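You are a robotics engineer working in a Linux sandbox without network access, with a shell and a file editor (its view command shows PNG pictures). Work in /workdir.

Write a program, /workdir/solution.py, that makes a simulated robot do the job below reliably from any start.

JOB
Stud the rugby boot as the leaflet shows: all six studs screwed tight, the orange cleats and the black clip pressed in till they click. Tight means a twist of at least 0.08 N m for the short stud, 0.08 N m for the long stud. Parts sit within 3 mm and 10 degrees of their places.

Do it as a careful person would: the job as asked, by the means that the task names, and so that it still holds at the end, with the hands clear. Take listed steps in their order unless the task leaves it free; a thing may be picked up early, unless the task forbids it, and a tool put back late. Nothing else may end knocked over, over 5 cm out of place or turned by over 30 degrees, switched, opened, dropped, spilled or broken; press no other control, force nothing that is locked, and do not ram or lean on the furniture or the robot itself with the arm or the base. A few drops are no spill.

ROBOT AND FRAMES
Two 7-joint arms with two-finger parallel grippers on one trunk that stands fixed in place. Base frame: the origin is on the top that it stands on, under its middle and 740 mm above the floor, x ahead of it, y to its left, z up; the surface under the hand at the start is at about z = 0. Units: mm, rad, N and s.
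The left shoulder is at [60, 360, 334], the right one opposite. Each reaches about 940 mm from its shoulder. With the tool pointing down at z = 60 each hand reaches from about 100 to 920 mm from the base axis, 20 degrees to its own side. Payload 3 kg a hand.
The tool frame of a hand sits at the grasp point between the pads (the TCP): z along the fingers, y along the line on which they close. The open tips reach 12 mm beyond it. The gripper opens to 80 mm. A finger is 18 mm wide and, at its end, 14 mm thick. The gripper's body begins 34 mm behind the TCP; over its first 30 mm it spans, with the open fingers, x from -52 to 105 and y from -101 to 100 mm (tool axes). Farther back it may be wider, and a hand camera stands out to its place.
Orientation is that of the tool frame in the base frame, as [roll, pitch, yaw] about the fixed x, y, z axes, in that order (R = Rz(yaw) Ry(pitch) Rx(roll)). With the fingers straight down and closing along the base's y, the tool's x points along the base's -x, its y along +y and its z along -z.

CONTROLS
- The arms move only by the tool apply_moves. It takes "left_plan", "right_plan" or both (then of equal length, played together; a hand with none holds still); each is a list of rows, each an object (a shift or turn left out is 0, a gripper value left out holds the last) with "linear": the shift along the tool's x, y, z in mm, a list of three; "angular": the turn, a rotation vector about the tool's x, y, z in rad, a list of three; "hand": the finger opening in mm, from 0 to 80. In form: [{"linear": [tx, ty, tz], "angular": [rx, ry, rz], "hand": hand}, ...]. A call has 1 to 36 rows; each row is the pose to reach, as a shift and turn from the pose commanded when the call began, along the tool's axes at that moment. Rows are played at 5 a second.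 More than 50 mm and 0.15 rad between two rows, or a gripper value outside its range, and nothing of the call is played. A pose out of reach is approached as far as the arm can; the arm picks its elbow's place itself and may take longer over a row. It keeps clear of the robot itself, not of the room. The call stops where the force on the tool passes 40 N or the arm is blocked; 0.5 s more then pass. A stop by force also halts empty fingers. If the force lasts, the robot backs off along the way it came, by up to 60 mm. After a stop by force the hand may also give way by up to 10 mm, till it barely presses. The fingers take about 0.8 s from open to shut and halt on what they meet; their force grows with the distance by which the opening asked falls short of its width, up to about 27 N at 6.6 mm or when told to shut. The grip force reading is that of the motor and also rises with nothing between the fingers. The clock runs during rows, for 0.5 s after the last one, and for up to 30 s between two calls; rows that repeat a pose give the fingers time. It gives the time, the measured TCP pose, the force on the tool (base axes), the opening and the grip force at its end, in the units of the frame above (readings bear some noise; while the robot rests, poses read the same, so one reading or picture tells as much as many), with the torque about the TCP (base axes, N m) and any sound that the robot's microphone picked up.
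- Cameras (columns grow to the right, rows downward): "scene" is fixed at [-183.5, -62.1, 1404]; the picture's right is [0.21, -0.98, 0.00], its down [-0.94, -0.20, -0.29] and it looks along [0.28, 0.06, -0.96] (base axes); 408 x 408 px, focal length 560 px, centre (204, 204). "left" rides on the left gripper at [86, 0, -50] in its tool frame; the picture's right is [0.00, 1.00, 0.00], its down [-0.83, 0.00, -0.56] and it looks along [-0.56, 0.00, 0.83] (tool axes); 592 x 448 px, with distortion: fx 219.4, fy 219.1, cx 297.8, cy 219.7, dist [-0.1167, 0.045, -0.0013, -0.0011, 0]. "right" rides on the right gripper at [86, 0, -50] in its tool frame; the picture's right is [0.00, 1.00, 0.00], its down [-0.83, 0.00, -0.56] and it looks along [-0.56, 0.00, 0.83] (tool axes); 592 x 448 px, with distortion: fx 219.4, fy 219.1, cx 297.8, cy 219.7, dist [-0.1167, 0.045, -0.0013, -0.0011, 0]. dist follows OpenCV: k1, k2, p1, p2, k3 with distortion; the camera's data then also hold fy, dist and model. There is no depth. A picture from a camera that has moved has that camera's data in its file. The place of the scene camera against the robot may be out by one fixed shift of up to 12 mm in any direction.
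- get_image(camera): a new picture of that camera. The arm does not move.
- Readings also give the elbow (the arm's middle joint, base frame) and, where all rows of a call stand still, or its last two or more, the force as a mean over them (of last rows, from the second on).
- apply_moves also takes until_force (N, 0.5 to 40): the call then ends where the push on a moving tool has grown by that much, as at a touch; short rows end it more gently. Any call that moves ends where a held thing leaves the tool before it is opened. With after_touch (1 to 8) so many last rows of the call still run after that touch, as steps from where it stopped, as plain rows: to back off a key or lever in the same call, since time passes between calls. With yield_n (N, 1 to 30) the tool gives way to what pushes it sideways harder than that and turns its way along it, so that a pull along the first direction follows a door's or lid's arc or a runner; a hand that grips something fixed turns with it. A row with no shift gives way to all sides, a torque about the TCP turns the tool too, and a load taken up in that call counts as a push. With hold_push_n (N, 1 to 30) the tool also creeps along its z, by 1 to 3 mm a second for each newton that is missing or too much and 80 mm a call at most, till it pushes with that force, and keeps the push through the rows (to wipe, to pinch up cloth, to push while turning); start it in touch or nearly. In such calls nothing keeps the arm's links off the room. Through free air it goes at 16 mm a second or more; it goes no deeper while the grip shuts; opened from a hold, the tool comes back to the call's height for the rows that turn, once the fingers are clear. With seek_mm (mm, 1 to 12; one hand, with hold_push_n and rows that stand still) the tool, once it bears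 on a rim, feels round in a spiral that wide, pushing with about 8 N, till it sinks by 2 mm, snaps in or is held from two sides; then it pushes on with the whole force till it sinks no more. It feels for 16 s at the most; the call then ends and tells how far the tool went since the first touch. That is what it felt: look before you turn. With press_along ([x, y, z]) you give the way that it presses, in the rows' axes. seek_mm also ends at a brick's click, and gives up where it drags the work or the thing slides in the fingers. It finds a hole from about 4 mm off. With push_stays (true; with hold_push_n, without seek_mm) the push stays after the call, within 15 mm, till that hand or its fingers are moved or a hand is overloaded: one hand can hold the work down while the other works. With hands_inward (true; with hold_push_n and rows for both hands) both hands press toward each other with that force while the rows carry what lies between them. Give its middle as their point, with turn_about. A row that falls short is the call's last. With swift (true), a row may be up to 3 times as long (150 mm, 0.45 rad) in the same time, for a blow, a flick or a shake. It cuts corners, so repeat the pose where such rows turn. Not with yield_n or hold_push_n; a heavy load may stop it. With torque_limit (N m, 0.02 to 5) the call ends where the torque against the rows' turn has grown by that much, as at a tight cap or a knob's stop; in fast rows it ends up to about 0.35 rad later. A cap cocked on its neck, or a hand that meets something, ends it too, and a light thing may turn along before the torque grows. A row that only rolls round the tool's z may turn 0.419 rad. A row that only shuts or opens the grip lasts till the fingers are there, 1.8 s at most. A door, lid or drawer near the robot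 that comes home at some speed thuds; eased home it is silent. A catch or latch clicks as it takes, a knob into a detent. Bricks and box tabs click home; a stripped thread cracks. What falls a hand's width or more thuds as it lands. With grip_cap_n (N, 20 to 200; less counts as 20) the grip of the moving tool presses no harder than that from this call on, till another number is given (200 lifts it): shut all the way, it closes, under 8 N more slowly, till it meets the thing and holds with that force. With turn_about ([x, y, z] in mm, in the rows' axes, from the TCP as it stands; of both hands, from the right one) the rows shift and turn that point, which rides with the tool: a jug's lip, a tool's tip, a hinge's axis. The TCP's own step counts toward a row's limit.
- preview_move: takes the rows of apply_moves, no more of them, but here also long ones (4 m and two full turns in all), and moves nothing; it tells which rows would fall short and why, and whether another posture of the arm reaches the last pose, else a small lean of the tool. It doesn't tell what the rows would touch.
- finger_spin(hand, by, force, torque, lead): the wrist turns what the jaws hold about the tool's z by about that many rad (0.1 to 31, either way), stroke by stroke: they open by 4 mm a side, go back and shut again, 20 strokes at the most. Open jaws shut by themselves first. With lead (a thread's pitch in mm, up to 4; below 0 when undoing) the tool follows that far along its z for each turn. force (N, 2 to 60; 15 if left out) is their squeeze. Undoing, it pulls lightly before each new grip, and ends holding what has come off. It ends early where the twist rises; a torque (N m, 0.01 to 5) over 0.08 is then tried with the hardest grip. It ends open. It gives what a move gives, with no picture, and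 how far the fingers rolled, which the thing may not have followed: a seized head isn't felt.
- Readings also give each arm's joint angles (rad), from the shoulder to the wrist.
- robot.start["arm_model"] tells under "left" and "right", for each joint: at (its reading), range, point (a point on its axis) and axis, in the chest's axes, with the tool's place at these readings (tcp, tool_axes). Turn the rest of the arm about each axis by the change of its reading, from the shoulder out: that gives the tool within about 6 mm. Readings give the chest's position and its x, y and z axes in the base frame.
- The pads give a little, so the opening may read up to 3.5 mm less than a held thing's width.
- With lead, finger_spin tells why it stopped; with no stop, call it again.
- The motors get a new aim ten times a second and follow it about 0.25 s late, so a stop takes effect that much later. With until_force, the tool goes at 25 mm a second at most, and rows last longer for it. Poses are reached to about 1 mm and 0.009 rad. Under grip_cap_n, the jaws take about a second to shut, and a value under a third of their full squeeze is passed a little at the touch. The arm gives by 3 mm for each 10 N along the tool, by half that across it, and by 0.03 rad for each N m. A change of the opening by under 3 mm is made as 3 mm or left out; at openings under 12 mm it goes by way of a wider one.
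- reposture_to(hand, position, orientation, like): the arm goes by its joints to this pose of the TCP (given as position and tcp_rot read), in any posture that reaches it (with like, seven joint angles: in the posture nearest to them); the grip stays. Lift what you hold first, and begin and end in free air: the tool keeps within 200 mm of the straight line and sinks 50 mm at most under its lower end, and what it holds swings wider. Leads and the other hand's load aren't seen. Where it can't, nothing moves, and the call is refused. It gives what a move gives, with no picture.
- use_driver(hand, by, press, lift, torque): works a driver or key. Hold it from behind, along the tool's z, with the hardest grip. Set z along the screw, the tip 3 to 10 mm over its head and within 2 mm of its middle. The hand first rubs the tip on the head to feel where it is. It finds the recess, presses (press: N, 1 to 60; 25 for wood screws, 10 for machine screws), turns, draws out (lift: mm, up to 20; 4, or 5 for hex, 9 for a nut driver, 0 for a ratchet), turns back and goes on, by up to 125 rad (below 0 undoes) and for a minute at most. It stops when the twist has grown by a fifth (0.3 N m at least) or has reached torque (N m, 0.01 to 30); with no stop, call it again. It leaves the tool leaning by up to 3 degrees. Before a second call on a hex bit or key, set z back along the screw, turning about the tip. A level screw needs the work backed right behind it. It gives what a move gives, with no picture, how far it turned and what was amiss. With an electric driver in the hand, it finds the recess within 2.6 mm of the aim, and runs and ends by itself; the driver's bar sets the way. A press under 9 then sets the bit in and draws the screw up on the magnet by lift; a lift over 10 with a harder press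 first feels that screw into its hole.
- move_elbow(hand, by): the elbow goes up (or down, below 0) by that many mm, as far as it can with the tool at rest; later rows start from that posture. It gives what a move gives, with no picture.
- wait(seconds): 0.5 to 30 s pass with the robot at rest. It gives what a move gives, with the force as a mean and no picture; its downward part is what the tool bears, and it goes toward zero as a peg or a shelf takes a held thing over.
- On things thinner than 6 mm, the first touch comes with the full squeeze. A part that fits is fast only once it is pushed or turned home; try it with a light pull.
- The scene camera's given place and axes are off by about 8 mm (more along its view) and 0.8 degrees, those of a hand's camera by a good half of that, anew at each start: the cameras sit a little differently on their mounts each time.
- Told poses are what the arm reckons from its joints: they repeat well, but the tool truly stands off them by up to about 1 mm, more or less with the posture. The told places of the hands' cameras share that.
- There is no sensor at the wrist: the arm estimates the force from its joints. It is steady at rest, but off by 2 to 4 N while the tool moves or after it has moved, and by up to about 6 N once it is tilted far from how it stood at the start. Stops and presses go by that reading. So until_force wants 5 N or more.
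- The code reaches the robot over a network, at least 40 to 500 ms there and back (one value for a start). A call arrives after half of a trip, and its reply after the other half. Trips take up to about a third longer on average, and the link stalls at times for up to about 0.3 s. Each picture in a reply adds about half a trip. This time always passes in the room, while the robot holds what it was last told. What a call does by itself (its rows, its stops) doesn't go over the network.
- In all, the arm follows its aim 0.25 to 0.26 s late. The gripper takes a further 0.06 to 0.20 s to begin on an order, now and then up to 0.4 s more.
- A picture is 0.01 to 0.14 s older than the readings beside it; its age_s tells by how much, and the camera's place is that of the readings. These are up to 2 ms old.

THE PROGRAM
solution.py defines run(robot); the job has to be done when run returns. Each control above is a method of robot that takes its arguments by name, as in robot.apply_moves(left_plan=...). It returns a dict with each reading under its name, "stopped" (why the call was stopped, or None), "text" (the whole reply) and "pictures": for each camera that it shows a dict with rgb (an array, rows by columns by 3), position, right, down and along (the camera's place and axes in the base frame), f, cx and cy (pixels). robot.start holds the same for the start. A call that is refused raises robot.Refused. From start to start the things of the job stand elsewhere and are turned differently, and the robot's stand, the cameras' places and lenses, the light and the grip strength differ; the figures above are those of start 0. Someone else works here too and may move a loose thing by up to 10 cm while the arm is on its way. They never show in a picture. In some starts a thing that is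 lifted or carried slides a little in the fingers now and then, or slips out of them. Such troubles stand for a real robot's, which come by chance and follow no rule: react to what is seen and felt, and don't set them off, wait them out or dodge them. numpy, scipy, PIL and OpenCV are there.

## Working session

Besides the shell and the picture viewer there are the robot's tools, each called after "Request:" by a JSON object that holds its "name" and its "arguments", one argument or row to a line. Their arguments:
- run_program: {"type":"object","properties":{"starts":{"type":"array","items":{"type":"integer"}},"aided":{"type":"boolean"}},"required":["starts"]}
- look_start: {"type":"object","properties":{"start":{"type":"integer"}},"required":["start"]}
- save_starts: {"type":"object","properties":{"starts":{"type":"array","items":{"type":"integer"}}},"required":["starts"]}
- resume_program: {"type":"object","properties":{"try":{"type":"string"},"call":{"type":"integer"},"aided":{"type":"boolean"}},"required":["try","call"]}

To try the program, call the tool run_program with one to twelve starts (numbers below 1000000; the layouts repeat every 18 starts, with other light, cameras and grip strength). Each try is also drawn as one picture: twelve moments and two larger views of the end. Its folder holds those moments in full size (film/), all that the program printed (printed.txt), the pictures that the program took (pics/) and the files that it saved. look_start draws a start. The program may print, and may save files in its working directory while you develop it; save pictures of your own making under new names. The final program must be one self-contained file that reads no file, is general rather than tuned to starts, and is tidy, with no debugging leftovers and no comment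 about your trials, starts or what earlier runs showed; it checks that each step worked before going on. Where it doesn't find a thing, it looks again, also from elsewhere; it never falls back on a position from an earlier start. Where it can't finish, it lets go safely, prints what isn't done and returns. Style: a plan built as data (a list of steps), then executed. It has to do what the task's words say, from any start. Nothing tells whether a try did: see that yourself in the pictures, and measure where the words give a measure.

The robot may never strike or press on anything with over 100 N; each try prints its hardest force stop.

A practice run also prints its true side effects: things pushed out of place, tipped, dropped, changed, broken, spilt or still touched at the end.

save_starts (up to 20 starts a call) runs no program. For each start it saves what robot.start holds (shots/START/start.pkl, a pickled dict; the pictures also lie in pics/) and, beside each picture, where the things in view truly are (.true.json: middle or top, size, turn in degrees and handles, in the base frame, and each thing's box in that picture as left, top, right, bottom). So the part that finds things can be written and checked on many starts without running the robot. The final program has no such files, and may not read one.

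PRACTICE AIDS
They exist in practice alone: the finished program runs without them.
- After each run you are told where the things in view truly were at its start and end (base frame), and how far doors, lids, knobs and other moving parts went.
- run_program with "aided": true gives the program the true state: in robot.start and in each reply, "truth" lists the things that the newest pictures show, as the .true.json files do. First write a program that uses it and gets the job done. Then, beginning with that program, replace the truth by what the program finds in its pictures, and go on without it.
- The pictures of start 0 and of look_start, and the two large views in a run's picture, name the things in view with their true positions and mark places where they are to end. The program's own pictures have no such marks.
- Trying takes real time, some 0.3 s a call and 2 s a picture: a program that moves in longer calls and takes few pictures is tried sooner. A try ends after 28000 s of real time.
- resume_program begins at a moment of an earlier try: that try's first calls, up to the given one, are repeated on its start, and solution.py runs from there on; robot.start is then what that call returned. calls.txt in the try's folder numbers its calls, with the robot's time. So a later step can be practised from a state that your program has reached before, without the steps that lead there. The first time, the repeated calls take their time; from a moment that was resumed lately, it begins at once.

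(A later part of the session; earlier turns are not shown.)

```bash
cd /workdir; ls dev dev/src runs; cat dev/src/00_head.py dev/src/10_geom.py dev/src/20_kin.py
```

```text
dev:
ba1.py
base.py
build.sh
cam.py
dbg.py
e.py
e0r.npy
e_survey.py
ex.py
kin.py
lib.py
mont.py
sol.py
src
truthrig.py

dev/src:
00_head.py
10_geom.py
20_kin.py
30_motion.py

runs:
002_start0
004_start4
005_start0
006_start4
007_start10
007_start7
"""Stud the rugby boot: two long studs, four short studs, four cleats, then the clip.

Studs and cleats lie on their sides. One hand pinches a part at its foot, the other takes it over
along its axis and fits it from above. Units are mm, rad and N, in the robot's base frame.
"""
from dataclasses import dataclass, field

import cv2
import numpy as np
from scipy import ndimage
from scipy.optimize import least_squares, minimize
from scipy.spatial.transform import Rotation

SIDES = ("left", "right")
UP = np.array([0.0, 0.0, 1.0])


class Trouble(Exception):
    """A step did not work; the message says what was seen or felt."""


# ---------------------------------------------------------------- geometry

def vec(*values):
    return np.array(values, float)


def norm(v):
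    return np.linalg.norm(v, axis=-1)


def unit(v):
    return v / norm(v)[..., None]


def wrap(angle, middle=0.0):
    return (angle - middle + np.pi) % (2 * np.pi) - np.pi + middle


def turn(axis, angle):
    """Rotation matrices about the x (0), y (1) or z (2) axis."""
    angle = np.asarray(angle, float)
    i, j = (axis + 1) % 3, (axis + 2) % 3
    R = np.zeros(angle.shape + (3, 3))
    R[..., axis, axis] = 1
    R[..., i, i] = R[..., j, j] = np.cos(angle)
    R[..., j, i] = np.sin(angle)
    R[..., i, j] = -R[..., j, i]
    return R


def exp_rot(w):
    w = np.asarray(w, float)
    return Rotation.from_rotvec(w.reshape(-1, 3)).as_matrix().reshape(w.shape + (3,))


def log_rot(R):
    return Rotation.from_matrix(R.reshape(-1, 3, 3)).as_rotvec().reshape(R.shape[:-1])


def inv(R):
    return np.swapaxes(R, -1, -2)


def apply(R, v):
    return (R @ np.asarray(v, float)[..., None])[..., 0]


def frame(z, x):
    """The axes whose z is given and whose x lies nearest to the given one."""
    z = unit(np.asarray(z, float))
    x = unit(x - z * np.dot(x, z))
    return np.stack([x, np.cross(z, x), z], 1)


def tool(yaw, pitch=0.0, roll=0.0):
    """Fingers down; at yaw 0 they close along y and the camera is on the robot's side."""
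    return turn(2, yaw) @ turn(1, np.pi) @ turn(1, pitch) @ turn(0, roll)


def heading(v):
    return np.arctan2(v[..., 1], v[..., 0])


def box(centre, half, R=np.eye(3)):
    """A box as five rows: its three axes (as columns), its centre and its half sizes."""
    centre = np.asarray(centre, float)
    out = np.empty(np.broadcast_shapes(centre.shape[:-1], R.shape[:-2]) + (5, 3))
    out[..., :3, :], out[..., 3, :], out[..., 4, :] = R, centre, half
    return out


def span(x, y, z, R=np.eye(3)):
    """A box from its ranges along three axes."""
    lo, hi = np.transpose([x, y, z]).astype(float)
    return box((lo + hi) / 2, (hi - lo) / 2, R)


def placed(boxes, p, R):
    """Boxes (k, 5, 3) of a body, put at the poses p (..., 3), R (..., 3, 3)."""
    R = R[..., None, :, :]
    return box(p[..., None, :] + apply(R, boxes[:, 3]), boxes[:, 4], R @ boxes[:, :3])


def box_gaps(a, b, reach=40.0):
    """Least gap, up to reach, from each box of a (..., 5, 3) to the boxes b (k, 5, 3)."""
    shape, a = a.shape[:-2], a.reshape(-1, 5, 3)
    gaps = np.full(len(a), reach)
    local = np.einsum("kji,nkj->nki", b[:, :3], a[:, None, 3] - b[:, 3])
    i, k = np.nonzero(norm(np.maximum(np.abs(local) - b[:, 4], 0)) < norm(a[:, 4])[:, None] + reach)
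    C, t, ha, hb = inv(b[k, :3]) @ a[i, :3], local[i, k], a[i, 4], b[k, 4]
    best = np.maximum((np.abs(t) - hb - apply(np.abs(C), ha)).max(1, initial=-np.inf),
                      (np.abs(apply(inv(C), t)) - ha - apply(np.abs(inv(C)), hb)).max(1, initial=-np.inf))
    near = best < reach
    i, C, t, ha, hb, best = (v[near] for v in (i, C, t, ha, hb, best))
    axes = np.cross(np.eye(3)[None, :, None], inv(C)[:, None]).reshape(-1, 9, 3)
    apart = np.abs(apply(axes, t)) - apply(np.abs(axes), hb) - apply(np.abs(axes @ C), ha)
    apart = np.where(norm(axes) > 0.05, apart / np.maximum(norm(axes), 0.05), -np.inf)
    np.minimum.at(gaps, i, np.maximum(best, apart.max(1)))
    return gaps.reshape(shape)


# ---------------------------------------------------------------- the robot's body

SHOULDER = {"left": vec(60, 360, 334), "right": vec(60, -360, 334)}
MIRROR = {"left": -1.0, "right": 1.0}
JOINT_LOW = vec(-2.862, -1.728, -2.862, 0.105, -2.862, -0.576, -3.648)
JOINT_HIGH = vec(2.862, 1.728, 2.862, 3.037, 2.862, 3.124, 2.077)
REST_JOINTS = vec(-0.3, -0.5, 0.0, 2.55, 0.0, 1.092, -0.75)
TIP = 12.0
HAND_BODY = np.array([
    span((-24, 24), (-101, 101), (-60, -34)), span((-32, 32), (-103, 103), (-100, -52)),
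    span((-52, -25), (-19, 19), (-78, -39)), box((91, 0, -57), (13, 14, 14), turn(1, -0.6)),
    box((58, 0, -76), (36, 5, 5), turn(1, -0.5)), span((-45, 45), (-45, 45), (-160, -100)),
    span((20, 80), (-80, 80), (-138, -98))])
TRUNK = np.array([
    span((-52, 52), (-52, 52), (0, 70)), span((-100, 66), (-25, 25), (70, 108)),
    box((-50, 0, 400), (20, 20, 310), turn(1, -0.22)),
    span((-95, 135), (262, 458), (0, 140)), span((-95, 135), (-458, -262), (0, 140)),
    span((-2, 122), (298, 422), (140, 400)), span((-2, 122), (-422, -298), (140, 400))])


def finger_boxes(opening):
    """The two finger ends, then the two finger roots, in the tool frame."""
    return np.array([box((0, s * (opening / 2 + y), z), half) for y, z, half in
                     ((7.2, 2.5, (8.8, 7.2, 9.5)), (15, -21, (10.5, 11.5, 14))) for s in (1, -1)])


def chain(side, q):
    """Origin and axes of each link, and the TCP, for joint angles q (..., 7)."""
    s = MIRROR[side]
    R = [turn(2, s * q[..., 0])]
    for i in range(1, 7):
        R.append(R[-1] @ (turn(1, q[..., i]) if i % 2 else turn(2, s * q[..., i])))
    shoulder = np.broadcast_to(SHOULDER[side], q.shape[:-1] + (3,))
    elbow = shoulder + R[2] @ vec(82.5, 0, 316)
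    wrist = elbow + R[3] @ vec(-82.5, 0, 384)
    tcp = wrist + R[5] @ vec(-88, 0, 207)
    return [shoulder] * 3 + [elbow, wrist, wrist, tcp], R


def link_boxes(side, q):
    """Boxes round the upper arm, the elbow, the forearm and the wrist."""
    at, R = chain(side, q)
    parts = ((2, (0, 0, 200), (58, 58, 120)), (3, (0, 0, 0), (60, 112, 60)),
             (3, (-82.5, 0, 140), (58, 58, 110)), (4, (0, 0, -70), (56, 56, 120)),
             (4, (0, 85 * MIRROR[side], -70), (48, 45, 120)), (5, (-42, 0, -5), (92, 52, 56)))
    return np.stack([box(at[i] + R[i] @ vec(*c), half, R[i]) for i, c, half in parts], -3)


def track(side, q, p, R):
    """Follow tool paths p (n, m, 3), R (n, m, 3, 3) from joints q with least joint motion.

    Gives the joints along each path and the room left to the joint limits (below 0 if it fails).
    """
    q = np.array(np.broadcast_to(q, (len(p), 7)))
    joints, room = [], np.full(len(p), np.inf)
    for k in range(p.shape[1]):
        for _ in range(3):
            at, axes = chain(side, q)
            spin = np.stack([A[..., 1] if i % 2 else MIRROR[side] * A[..., 2] for i, A in enumerate(axes)], 1)
            J = np.concatenate([np.cross(spin, at[6][:, None] - np.stack(at, 1)) / 300, spin], 2)
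            skew = R[:, k] @ inv(axes[6])
            twist = (skew - inv(skew))[:, (2, 0, 1), (1, 2, 0)] / 2
            error = np.concatenate([(p[:, k] - at[6]) / 300, twist], 1)
            q = q + np.clip(J @ np.linalg.solve(inv(J) @ J + 1e-4 * np.eye(6), error[..., None]), -0.6, 0.6)[..., 0]
        joints.append(q)
        limits = np.minimum(q - JOINT_LOW, JOINT_HIGH - q).min(1)
        room = np.minimum(room, np.where((norm(error) < 0.02) & (q[:, 3] > 0.75), limits, -1.0))
    return np.stack(joints, 1), room


def straight(p0, R0, p1, R1, u):
    """Poses at the fractions u of a straight move."""
    p = p0[..., None, :] + u[:, None] * (p1 - p0)[..., None, :]
    return p, R0[..., None, :, :] @ exp_rot(u[:, None] * log_rot(inv(R0) @ R1)[..., None, :])


def swing(side, p0, R0, p1, R1, u):
    """Poses at the fractions u of a move round the arm's base that stays in the wrist's range."""
    def polar(p, R):
        d = p - SHOULDER[side]
        local = turn(2, -heading(d)) @ R
        lean = np.cross(-UP, local[..., 2])
        lean = lean / np.sinc(np.arccos(np.clip(-local[..., 2, 2], -1, 1)) / np.pi)[..., None]
        yaw = wrap(heading(-(exp_rot(-lean) @ local)[..., 0]), MIRROR[side] * np.pi / 4)
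        return np.stack([norm(d[..., :2]), heading(d), d[..., 2], yaw, lean[..., 0], lean[..., 1]], -1)

    a, b = polar(p0, R0)[..., None, :], polar(p1, R1)[..., None, :]
    r, bearing, z, yaw, lx, ly = np.moveaxis(a + u[:, None] * (b - a), -1, 0)
    p = SHOULDER[side] + np.stack([r * np.cos(bearing), r * np.sin(bearing), z], -1)
    return p, turn(2, bearing) @ exp_rot(np.stack([lx, ly, 0 * lx], -1)) @ tool(yaw)
```

```bash
cd /workdir; cat dev/src/30_motion.py dev/dbg.py dev/truthrig.py dev/e_survey.py dev/build.sh dev/cam.py dev/mont.py
```

```text
# ---------------------------------------------------------------- moving the arms

ROW_MM, ROW_RAD, ROWS_PER_CALL = 45.0, 0.14, 20
TRAVEL_Z = 200.0
JOINT_ROOM = 0.06
HELD_PART = span((-30, 30), (-30, 30), (4, 26))


def fractions(n):
    return np.arange(1, n + 1) / n


class Arm:
    """One arm: keeps the pose last commanded, and turns poses into rows."""

    def __init__(self, rig, side):
        self.rig, self.side = rig, side
        self.opening, self.laden = 80.0, False
        self.camera_fix = np.zeros(6)
        self.p, self.R = self.measured()

    def reading(self, name):
        return np.array(self.rig.last[f"{self.side}_{name}"], float)

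    def measured(self):
        return self.reading("position"), Rotation.from_euler("xyz", self.reading("tcp_rot")).as_matrix()

    def joints(self):
        return self.reading("joint angles")

    def gap(self):
        return float(self.reading("finger_gap"))

    def hand_boxes(self):
        return np.vstack([finger_boxes(max(self.opening, self.gap())), HAND_BODY] + [[HELD_PART]] * self.laden)

    def boxes(self):
        return np.vstack([placed(self.hand_boxes(), *self.measured()), link_boxes(self.side, self.joints())])

    def rows(self, p, R):
        return [{"linear": (self.R.T @ (a - self.p)).tolist(), "angular": log_rot(self.R.T @ A).tolist()}
                for a, A in zip(p, R)]

    def call(self, name, **arguments):
        """A control that leaves the tool at a place of its own choosing."""
        reply = self.rig.call(name, **arguments)
        self.p, self.R = self.measured()
        return reply

    def play(self, p, R, opening=None, **options):
        """Pass through the poses, one row each; gives the last reply."""
        for k in range(0, len(p), ROWS_PER_CALL):
            rows = self.rows(p[k:k + ROWS_PER_CALL], R[k:k + ROWS_PER_CALL])
            if opening is not None:
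                rows[0]["hand"] = self.opening = float(opening)
            reply = self.rig.call("apply_moves", **{f"{self.side}_plan": rows}, **options)
            self.p, self.R = p[k + len(rows) - 1], R[k + len(rows) - 1]
            if reply["stopped"] or "hold_push_n" in options or norm(self.measured()[0] - self.p) > 12:
                self.p, self.R = self.measured()
                break
        return reply

    def line(self, p, R=None, step=ROW_MM, rest=0, **options):
        """A straight move with at most step mm to the row, and rest rows of standing still."""
        R = self.R if R is None else R
        n = int(np.ceil(max(norm(p - self.p) / step, norm(log_rot(self.R.T @ R)) / ROW_RAD, 1)))
        return self.play(*straight(self.p, self.R, p, R, np.r_[fractions(n), np.ones(rest)]), **options)

    def settle(self, p, R=None, step=ROW_MM, within=0.45, **options):
        """A straight move through free air, corrected by the readings till it is close."""
        R = self.R if R is None else R
        reply = self.line(p, R, step, **options)
        for _ in range(3):
            at, axes = self.measured()
            if reply["stopped"] or norm(at - p) > 6:
                raise Trouble(f"the {self.side} hand stopped {norm(at - p):.0f} mm short ({reply['stopped']})")
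            if norm(at - p) < within and norm(log_rot(axes.T @ R)) < 0.012:
                break
            self.p, self.R = (self.p + at) / 2 if norm(self.p - at) < 0.8 else at, axes
            reply = self.line(p, R)

    def grip(self, opening):
        self.line(self.p, opening=opening)
        return self.gap()

    def route(self, p, R, obstacles, start=None):
        """Clear routes to a pose, shortest first; each is (poses, joints at the end)."""
        p0, R0, q0 = start or (self.p, self.R, self.joints())
        hand = self.hand_boxes()
        margin = min(8.0, box_gaps(placed(hand, np.array([p0, p]), np.array([R0, R])), obstacles).min() - 0.5)
        outs, ins = (self.ways_up(a, A, hand, obstacles, margin) for a, A in ((p0, R0), (p, R)))
        corners = np.array([[p0, *a, *b[::-1], p] for a in outs for b in ins])
        corners = corners[np.argsort(norm(np.diff(corners, axis=1)).sum(1))]
        for batch in np.array_split(corners, np.arange(6, len(corners), 12)):
            ps, Rs = self.through(batch, R0, R, (3, 4, 16, 4, 3))
            q, room = track(self.side, q0, ps, Rs)
            for k in np.flatnonzero(room > min(JOINT_ROOM, np.minimum(q0 - JOINT_LOW, JOINT_HIGH - q0).min() - 0.01)):
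                if (box_gaps(placed(hand, ps[k], Rs[k]), obstacles).min() >= margin
                        and box_gaps(link_boxes(self.side, q[k]), obstacles[self.rig.foreign(self, obstacles)]).min() > 0):
                    yield self.paced(batch[k], R0, R), q[k, -1]

    def ways_up(self, p, R, hand, obstacles, margin):
        """Pairs of corners that lead clear from a pose up to the height for travel."""
        outward = unit((p - SHOULDER[self.side]) * vec(1, 1, 0))
        ways = [(p, p)]
        for first in (p - R[:, 2] * 50, p - R[:, 2] * 110, p + UP * 50, p + UP * 110):
            for aside in (0 * UP, outward * 70, outward * 140, vec(-70, 0, 0)):
                for z in (TRAVEL_Z, TRAVEL_Z + 110):
                    if p[2] < z - 10:
                        low = p + (first - p) * min(1, (z - p[2]) / max(first[2] - p[2], 1))
                        ways.append((low, low + aside + UP * (z - low[2])))
        ways = np.unique(np.round(ways, 6), axis=0)
        u = fractions(8)[:, None, None]
        along = np.concatenate([p + u * (ways[:, 0] - p), ways[:, 0] + u * (ways[:, 1] - ways[:, 0])])
        ways = ways[box_gaps(placed(hand, along, R), obstacles).min((0, 2)) >= margin]
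        return ways[np.argsort(norm(ways[:, 0] - p) + norm(ways[:, 1] - ways[:, 0]))]

    def through(self, corners, R0, R1, counts):
        """Poses along routes (n, 6, 3): two straight legs, a swing and two straight legs."""
        A, B = (np.broadcast_to(R, (len(corners), 3, 3)) for R in (R0, R1))
        legs = [(lambda *a: swing(self.side, *a)) if k == 2 else straight for k in range(5)]
        poses = [leg(corners[:, k], A if k < 3 else B, corners[:, k + 1], A if k < 2 else B, fractions(n))
                 for k, (leg, n) in enumerate(zip(legs, counts)) if n]
        return [np.concatenate(part, 1) for part in zip(*poses)]

    def paced(self, corners, R0, R1):
        """One route as rows within the robot's limits."""
        p, R = swing(self.side, corners[2], R0, corners[3], R1, np.linspace(0, 1, 41))
        counts = np.ceil(norm(np.diff(corners, axis=0)) / ROW_MM - 1e-3).astype(int)
        counts[2] = np.ceil(40 * max(norm(np.diff(p, axis=0)).max() / ROW_MM,
                                     norm(log_rot(inv(R[:-1]) @ R[1:])).max() / ROW_RAD, 1e-3))
        return [part[0] for part in self.through(corners[None], R0, R1, counts)]

    def in_reach(self, p, R):
        keep = np.unique(np.linspace(0, len(p) - 1, 36).round().astype(int))
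        reply = self.rig.robot.preview_move(**{f"{self.side}_plan": self.rows(p[keep], R[keep])})
        return "fall short" not in reply["text"]

    def travel(self, p, R, opening=None, ignore=()):
        """Go to a pose by a route that is clear of everything known."""
        obstacles = self.rig.obstacles(self, ignore)
        for tries, (poses, _) in enumerate(self.route(p, R, obstacles)):
            if self.in_reach(*poses):
                reply = self.play(*poses, opening=opening)
                short = norm(self.measured()[0] - p)
                if reply["stopped"] or short > 5:
                    self.p, self.R = self.measured()
                    raise Trouble(f"the {self.side} hand stopped {short:.0f} mm short on its way ({reply['stopped']})")
                return
            if tries > 5:
                break
        raise Trouble(f"no clear route for the {self.side} hand to {np.round(p)}")

    def rest_pose(self):
        at, axes = chain(self.side, REST_JOINTS)
        return at[6], axes[6]

    def retire(self):
        """Out of the other arm's way."""
        p, R = self.rest_pose()
        if norm(self.p - p) > 10:
            self.travel(p, R)


# ---- development helpers
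import pickle, time, json, traceback
np.set_printoptions(precision=2, suppress=True, linewidth=170)
def extra(r):
    return [l for l in r['text'].split('\n') if not l.startswith(('left_','right_','chest','time','left joints','right joints'))]
def dump(rig, side, r, tag):
    pickle.dump(dict(pic=r['pictures'][side],read={k:v for k,v in rig.last.items() if k not in('pictures','text','truth')},truth=r.get('truth')),open(f'{rig.calls:04d}_{tag}_{side}.pkl','wb'))
def boot_boxes(B, yaw=0.0):
    return placed(np.array([span((-48,48),(-117,123),(0,12)), span((-44,44),(-124,5),(12,127)), span((-38,38),(5,124),(12,125))]), vec(B[0],B[1],0), turn(2,yaw))
def true_boxes(things):
    out=[span((-200,900),(-900,900),(-50,0))]
    for t in things:
        c=vec(*t['centre']); yaw=np.radians(t['yaw'])
        if t['name']=='rugby boot': out+=list(boot_boxes(c))
        elif t['name']=='leaflet':
            out+=list(placed(box((-30+27,0,132-13.6),(31,211,149),turn(1,np.radians(27)))[None],c*vec(1,1,0),turn(2,yaw+np.pi/2)))
        elif t['name'] in('parts bin','stud holder','cleat holder','clipboard','shank clip'): out.append(box(c,vec(*t['size'])/2,turn(2,yaw)))
        else: out.append(box(c,vec(t['size'][0],t['size'][2],t['size'][1])/2,turn(2,yaw)))
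    return np.array(out)
class Rig:
    def __init__(s,robot):
        s.robot=robot; s.last=robot.start; s.calls=0; s.things=[]; s.note(robot.start)
        s.arms={h:Arm(s,h) for h in SIDES}
    def note(s,r):
        for t in r.get('truth') or []:
            same=[x for x in s.things if x['name']==t['name'] and norm(vec(*x['centre'])-t['centre'])<12]
            s.things=[x for x in s.things if not any(x is y for y in same)]+[t]
    def call(s,name,**k):
        s.last=getattr(s.robot,name)(**k); s.calls+=1
        if s.last['stopped'] or extra(s.last): print('   reply',s.calls,name,s.last['stopped'],extra(s.last))
        return s.last
    def look(s,side,tag='v'):
        r=s.robot.get_image(camera=side); s.calls+=1; s.note(r); dump(s,side,r,tag); return r
    def other(s,arm): return s.arms['left' if arm.side=='right' else 'right']
    def obstacles(s,arm,ignore=()):
        return np.vstack([TRUNK,true_boxes([t for t in s.things if not any(t is i for i in ignore)]),s.other(arm).boxes()])
    def foreign(s,arm,obs):
        return norm(obs[:,3,:2]-SHOULDER[arm.side][:2])>60
def campose(cam,yaw,pitch):
    R=tool(yaw,pitch); return vec(*cam)-R@vec(86,0,-50),R
def run(robot):
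    rig=Rig(robot); L,Rr=rig.arms['left'],rig.arms['right']
    L.retire()
    for arm,pts in ((Rr,[(400,-110),(190,-120),(300,-300)]),(L,[(400,180),(190,130),(310,380)])):
        for x,y in pts:
            t=time.process_time(); arm.travel(*campose((x,y,370),0,0.45)); rig.look(arm.side,'survey'); print('survey',arm.side,x,y,arm.joints(),rig.last['time'],round(time.process_time()-t,2))
        B=[vec(*t['centre']) for t in rig.things if t['name']=='rugby boot'][0]*vec(1,1,0)
        s=MIRROR[arm.side]
        for off,yaw,pitch in (((90,0,300),0,0.45),((-30,0,260),0,0.3),((0,-30*s,250),s*1.57,0.2),((30,0,260),s*3.1,0.2)):
            try:
                arm.travel(*campose(B+off,yaw,pitch)); rig.look(arm.side,'calib'); print('calib',arm.side,off,arm.joints(),rig.last['time'])
            except Trouble as e: print(e)
        arm.retire()
    parts=[t for t in rig.things if 'holder' not in t['name'] and t['name'].split()[-1] in('stud','cleat','clip')]
    print(len(parts))
    for t in parts:
        c=vec(*t['centre']); y0=np.radians(t['yaw']-90); done=False
        cands=[(dy,pt) for pt in (0,0.3,-0.3,0.55) for dy in (0,0.5,-0.5,1,-1,1.5,-1.5,2,-2,2.6,-2.6,3.14)]
        t0=time.process_time()
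        for dy,pt in cands:
            R=tool(y0+dy,pt); p=c-R[:,2]*55
            for arm in sorted(rig.arms.values(),key=lambda a:norm(c-SHOULDER[a.side])):
                obs=np.vstack([TRUNK,true_boxes(rig.things)])
                if box_gaps(placed(arm.hand_boxes(),p,R),obs).min()<8: continue
                p0,R0=arm.rest_pose()
                if track(arm.side,REST_JOINTS,*[x[None] for x in swing(arm.side,p0,R0,p,R,fractions(8))])[0][0,-1,3]>2.97: continue
                if next(arm.route(p,R,obs,(p0,R0,REST_JOINTS)),None) is None: continue
                try:
                    rig.other(arm).retire(); arm.travel(p,R,opening=30); rig.look(arm.side,'close'); done=True
                    print(t['name'],c,arm.side,dy,pt,arm.joints(),rig.last['time'],round(time.process_time()-t0,2)); break
                except Trouble as e: print('  ',t['name'],c,e)
            if done: break
        if not done: print('NO VIEW',t)
#!/bin/bash
# build.sh [experiment.py]
cd /workdir/dev; cat src/*.py > sol.py
if [ -n "$1" ]; then cat sol.py dbg.py $1 > ../solution.py; else cp sol.py ../solution.py; fi
from lib import *
import glob
from scipy.optimize import least_squares
from scipy import ndimage as ndi
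np.set_printoptions(precision=2,suppress=True,linewidth=170)
CAM_R=np.stack([[0,1,0],[-0.8275,0,-0.5613],[-0.5613,0,0.8275]],1)
class V:
    def __init__(s,f):
        d=pickle.load(open(f,'rb')); s.d=d; s.h='left' if f.endswith('left.pkl') else 'right'
        p=d['pic']; s.rgb=p['rgb']; s.pic=p
        s.Rc0=np.stack([p['right'],p['down'],p['along']],1); u,_,vt=np.linalg.svd(s.Rc0); s.Rc0=u@vt
        s.c0=np.array(p['position']); s.fix(np.zeros(6))
        s.tp=np.array(d['read'][s.h+'_position']); s.tR=rpy(d['read'][s.h+'_tcp_rot'])
    def fix(s,e):
        s.Rc=s.Rc0@rotv(e[3:]); s.c=s.c0+s.Rc0@e[:3]; return s
    def proj(s,P):
        X=(np.asarray(P,float)-s.c)@s.Rc; z=np.maximum(X[...,2],1e-3); x=X[...,0]/z; y=X[...,1]/z
        k1,k2,p1,p2,_=s.pic['dist']; r=x*x+y*y; g=1+k1*r+k2*r*r
        xd=x*g+2*p1*x*y+p2*(r+2*x*x); yd=y*g+p1*(r+2*y*y)+2*p2*x*y
        return np.stack([xd*s.pic['f']+s.pic['cx'],yd*s.pic['fy']+s.pic['cy']],-1)
    def ray(s,uv):
        K=np.array([[s.pic['f'],0,s.pic['cx']],[0,s.pic['fy'],s.pic['cy']],[0,0,1]])
        n=cv2.undistortPointsIter(np.asarray(uv,float).reshape(-1,1,2),K,np.array(s.pic['dist']),None,None,(3,50,1e-9)).reshape(-1,2)
        return np.c_[n,np.ones(len(n))]@s.Rc.T
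    def onz(s,uv,z):
        d=s.ray(uv); return s.c+d*((z-s.c[2])/d[:,2])[:,None]
    def plane(s,o,ex,ey,w,h,res):
        a=(np.arange(int(w/res)+1))*res-w/2; b=(np.arange(int(h/res)+1))*res-h/2
        P=np.array(o,float)+a[None,:,None]*np.array(ex,float)+b[:,None,None]*np.array(ey,float)
        uv=s.proj(P).astype(np.float32)
        return cv2.remap(s.rgb,uv[...,0],uv[...,1],cv2.INTER_CUBIC)
def save(ims,cols,name='/workdir/v.png'):
    H=max(i.shape[0] for i in ims);W=max(i.shape[1] for i in ims)
    rows=(len(ims)+cols-1)//cols
    o=np.zeros((rows*H,cols*W,3),np.uint8)
    for k,i in enumerate(ims):
        if i.ndim==2: i=np.dstack([i]*3)
        o[k//cols*H:k//cols*H+i.shape[0],k%cols*W:k%cols*W+i.shape[1]]=i
    cv2.imwrite(name,o[...,::-1])
class J(V):
    """view from png+json"""
    def __init__(s,f):
        p=json.load(open(f[:-4]+'.json')); p.setdefault('dist',[0]*5); p.setdefault('fy',p['f']); s.pic=p
        s.rgb=cv2.imread(f)[...,::-1].copy()
        s.Rc0=np.stack([p['right'],p['down'],p['along']],1); u,_,vt=np.linalg.svd(s.Rc0); s.Rc0=u@vt
        s.c0=np.array(p['position']); s.fix(np.zeros(6))
def wire(v,im,c,half,R=np.eye(3),sc=1,col=(255,0,255)):
    for ax in range(3):
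        for a in (-1,1):
            for b_ in (-1,1):
                t=np.linspace(-1,1,12); P=np.zeros((12,3)); P[:,ax]=t; P[:,(ax+1)%3]=a; P[:,(ax+2)%3]=b_
                W=np.array(c)+(P*half)@R.T
                if (((W-v.c)@v.Rc)[:,2]<10).any(): continue
                uv=(v.proj(W)+0.5)*sc-0.5
                cv2.polylines(im,[np.clip(uv*8,-3e4,3e4).astype(np.int32)],False,col,1,cv2.LINE_AA,3)
def up(v,sc): return cv2.resize(v.rgb,None,fx=sc,fy=sc,interpolation=cv2.INTER_CUBIC)
import sys,cv2,numpy as np,glob,os
# usage: mont.py rundir cols scale name[:x0,y0,x1,y1] ...
d=sys.argv[1]; cols=int(sys.argv[2]); sc=float(sys.argv[3])
if not os.path.isdir(d): d=sorted(glob.glob('/workdir/runs/'+d+'*'))[-1]
ims=[]
for a in sys.argv[4:]:
    n,*c=a.split(':')
    f=[x for x in sorted(glob.glob(f'{d}/pics/{n}*.png'))+sorted(glob.glob(f'{d}/{n}*.png'))][0]
    im=cv2.imread(f)
    if c:
        x0,y0,x1,y1=map(int,c[0].split(',')); im=im[y0:y1,x0:x1]
    im=cv2.resize(im,None,fx=sc,fy=sc,interpolation=cv2.INTER_CUBIC if sc>=1 else cv2.INTER_AREA)
    cv2.putText(im,os.path.basename(f)[:-4],(3,14),0,0.5,(255,0,255),1)
    ims.append(im)
H=max(i.shape[0] for i in ims);W=max(i.shape[1] for i in ims)
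rows=(len(ims)+cols-1)//cols
o=np.zeros((rows*H,cols*W,3),np.uint8)
for k,i in enumerate(ims): o[k//cols*H:k//cols*H+i.shape[0],k%cols*W:k%cols*W+i.shape[1]]=i
cv2.imwrite('/workdir/v.png',o)
```

View /workdir/start0/pics/000_scene.png

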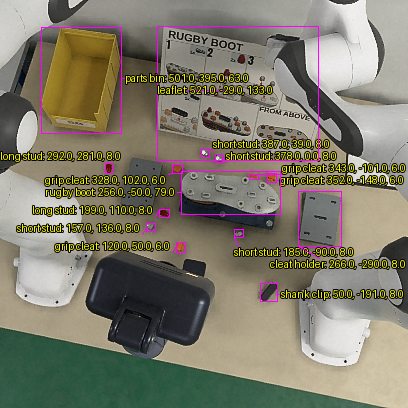

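View /workdir/start0/pics/000_right.png

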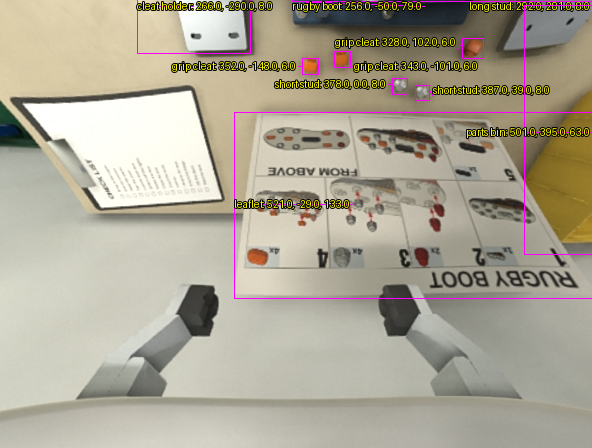

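```bash
cd /workdir; ls runs/007_start7 runs/007_start7/pics; cat runs/007_start7/printed.txt | cut -c1-220 | head -70
```

```text
runs/007_start7:
0003_survey_right.pkl
0005_survey_right.pkl
0007_survey_right.pkl
0009_calib_right.pkl
0011_calib_right.pkl
0013_calib_right.pkl
0015_calib_right.pkl
0018_survey_left.pkl
0020_survey_left.pkl
0022_survey_left.pkl
0024_calib_left.pkl
0026_calib_left.pkl
0028_calib_left.pkl
0031_close_left.pkl
0033_close_left.pkl
0035_close_left.pkl
0038_close_left.pkl
0041_close_right.pkl
0043_close_right.pkl
0047_close_left.pkl
calls.txt
film
film.png
pics
printed.txt
solution.py

runs/007_start7/pics:
000_left.json
000_left.png
000_right.json
000_right.png
000_scene.json
000_scene.png
005_right.json
005_right.png
009_right.json
009_right.png
012_right.json
012_right.png
016_right.json
016_right.png
020_right.json
020_right.png
024_right.json
024_right.png
027_right.json
027_right.png
033_left.json
033_left.png
037_left.json
037_left.png
040_left.json
040_left.png
044_left.json
044_left.png
047_left.json
047_left.png
051_left.json
051_left.png
057_left.json
057_left.png
060_left.json
060_left.png
064_left.json
064_left.png
070_left.json
070_left.png
083_right.json
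083_right.png
086_right.json
086_right.png
116_left.json
116_left.png
survey right 400 -110 [0.48 0.05 0.   2.09 0.21 1.41 0.4 ] 4.3 0.06
survey right 190 -120 [ 0.59 -0.52  0.14  2.67  0.36  1.35  0.56] 7.3 0.07
survey right 300 -300 [ 0.34 -0.43 -0.18  2.58  0.02  1.43  0.18] 10.1 0.07
calib right (90, 0, 300) [0.71 0.72 0.09 1.28 0.26 1.48 0.72] 14.4
calib right (-30, 0, 260) [0.84 0.45 0.11 1.82 0.22 1.07 0.81] 16.9
calib right (0, -30.0, 250) [ 0.86  0.52  0.28  1.72 -0.25  1.12 -0.32] 21.1
calib right (30, 0, 260) [ 0.65  0.26  0.51  2.17 -0.48  0.72 -1.61] 25.1
survey left 400 180 [-0.09 -0.04  0.45  2.18  0.17  1.42  0.29] 33.7 0.05
survey left 190 130 [ 0.13 -0.62  0.55  2.66  0.53  1.47  0.35] 36.6 0.05
survey left 310 380 [-0.25 -0.41  0.19  2.56  0.04  1.44 -0.11] 39.7 0.05
calib left (90, 0, 300) [-0.02  0.23  0.42  2.07  0.09  1.28  0.37] 43.9
calib left (-30, 0, 260) [ 0.03 -0.09  0.48  2.54  0.22  0.96  0.35] 46.9
calib left (0, 30.0, 250) [ 0.23 -0.17  0.54  2.64 -0.09  0.78 -0.75] 51.1
no clear route for the left hand to [312. 147. 194.]
11
long stud [397. 448.   8.] left -0.5 0 [-0.56  0.13  0.25  2.86 -0.2   0.16  1.36] 59.8 0.1
NO VIEW {'name': 'long stud', 'centre': [266.0, 232.0, 8.0], 'size': [18.0, 16.0, 27.0], 'yaw': -133.0, 'tilt': 90, 'foot_top_z': [0.0, 16.0]}
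short stud [287. 462.   8.] left -1.5 0.3 [-0.9   0.02  0.42  2.95  0.34  0.45  0.2 ] 63.7 1.14
NO VIEW {'name': 'short stud', 'centre': [455.0, 221.0, 8.0], 'size': [18.0, 16.0, 22.0], 'yaw': -73.0, 'tilt': 90, 'foot_top_z': [0.0, 16.0]}
short stud [393. 328.   8.] left 3.14 0.3 [-0.64  0.23  0.64  2.67 -0.14  0.58  0.33] 67.5 0.18
   short stud [312. 307.   8.] no clear route for the right hand to [308. 323.  61.]
short stud [312. 307.   8.] left 1.5 0.55 [-0.68  0.12  0.6   2.89  0.8   0.59  0.32] 75.0 0.38
   grip cleat [314. 226.  18.] no clear route for the right hand to [285. 227.  65.]
NO VIEW {'name': 'grip cleat', 'centre': [314.0, 226.0, 18.0], 'size': [24.0, 12.0, 20.0], 'yaw': -121.0, 'tilt': 95, 'foot_top_z': [11.0, 26.0]}
grip cleat [253. -85.   6.] right 0 0 [ 0.5   0.13  0.36  2.89 -0.35  0.14  0.22] 86.0 0.09
grip cleat [ 403. -207.    6.] right 0 0 [ 0.32  0.18  0.08  2.78 -0.07  0.19  0.68] 89.6 0.13
NO VIEW {'name': 'grip cleat', 'centre': [438.0, 104.0, 6.0], 'size': [24.0, 12.0, 20.0], 'yaw': -16.0, 'tilt': 95, 'foot_top_z': [-1.0, 14.0]}
   shank clip [ 158. -125.    8.] no clear route for the left hand to [ 158. -125.   63.]
   shank clip [ 158. -125.    8.] no clear route for the left hand to [ 158. -125.   63.]
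   shank clip [ 158. -125.    8.] no clear route for the left hand to [ 158. -125.   63.]
shank clip [ 158. -125.    8.] left 1.5 0 [ 0.49  0.56  0.79  2.34 -0.83  0.55 -1.48] 107.7 0.79
```

```bash
cd /workdir; python3 dev/mont.py runs/007_start7 3 1 005_right 009_right 012_right 033_left 037_left 040_left 057_left 083_right 116_left
```

```text
(no output)
```

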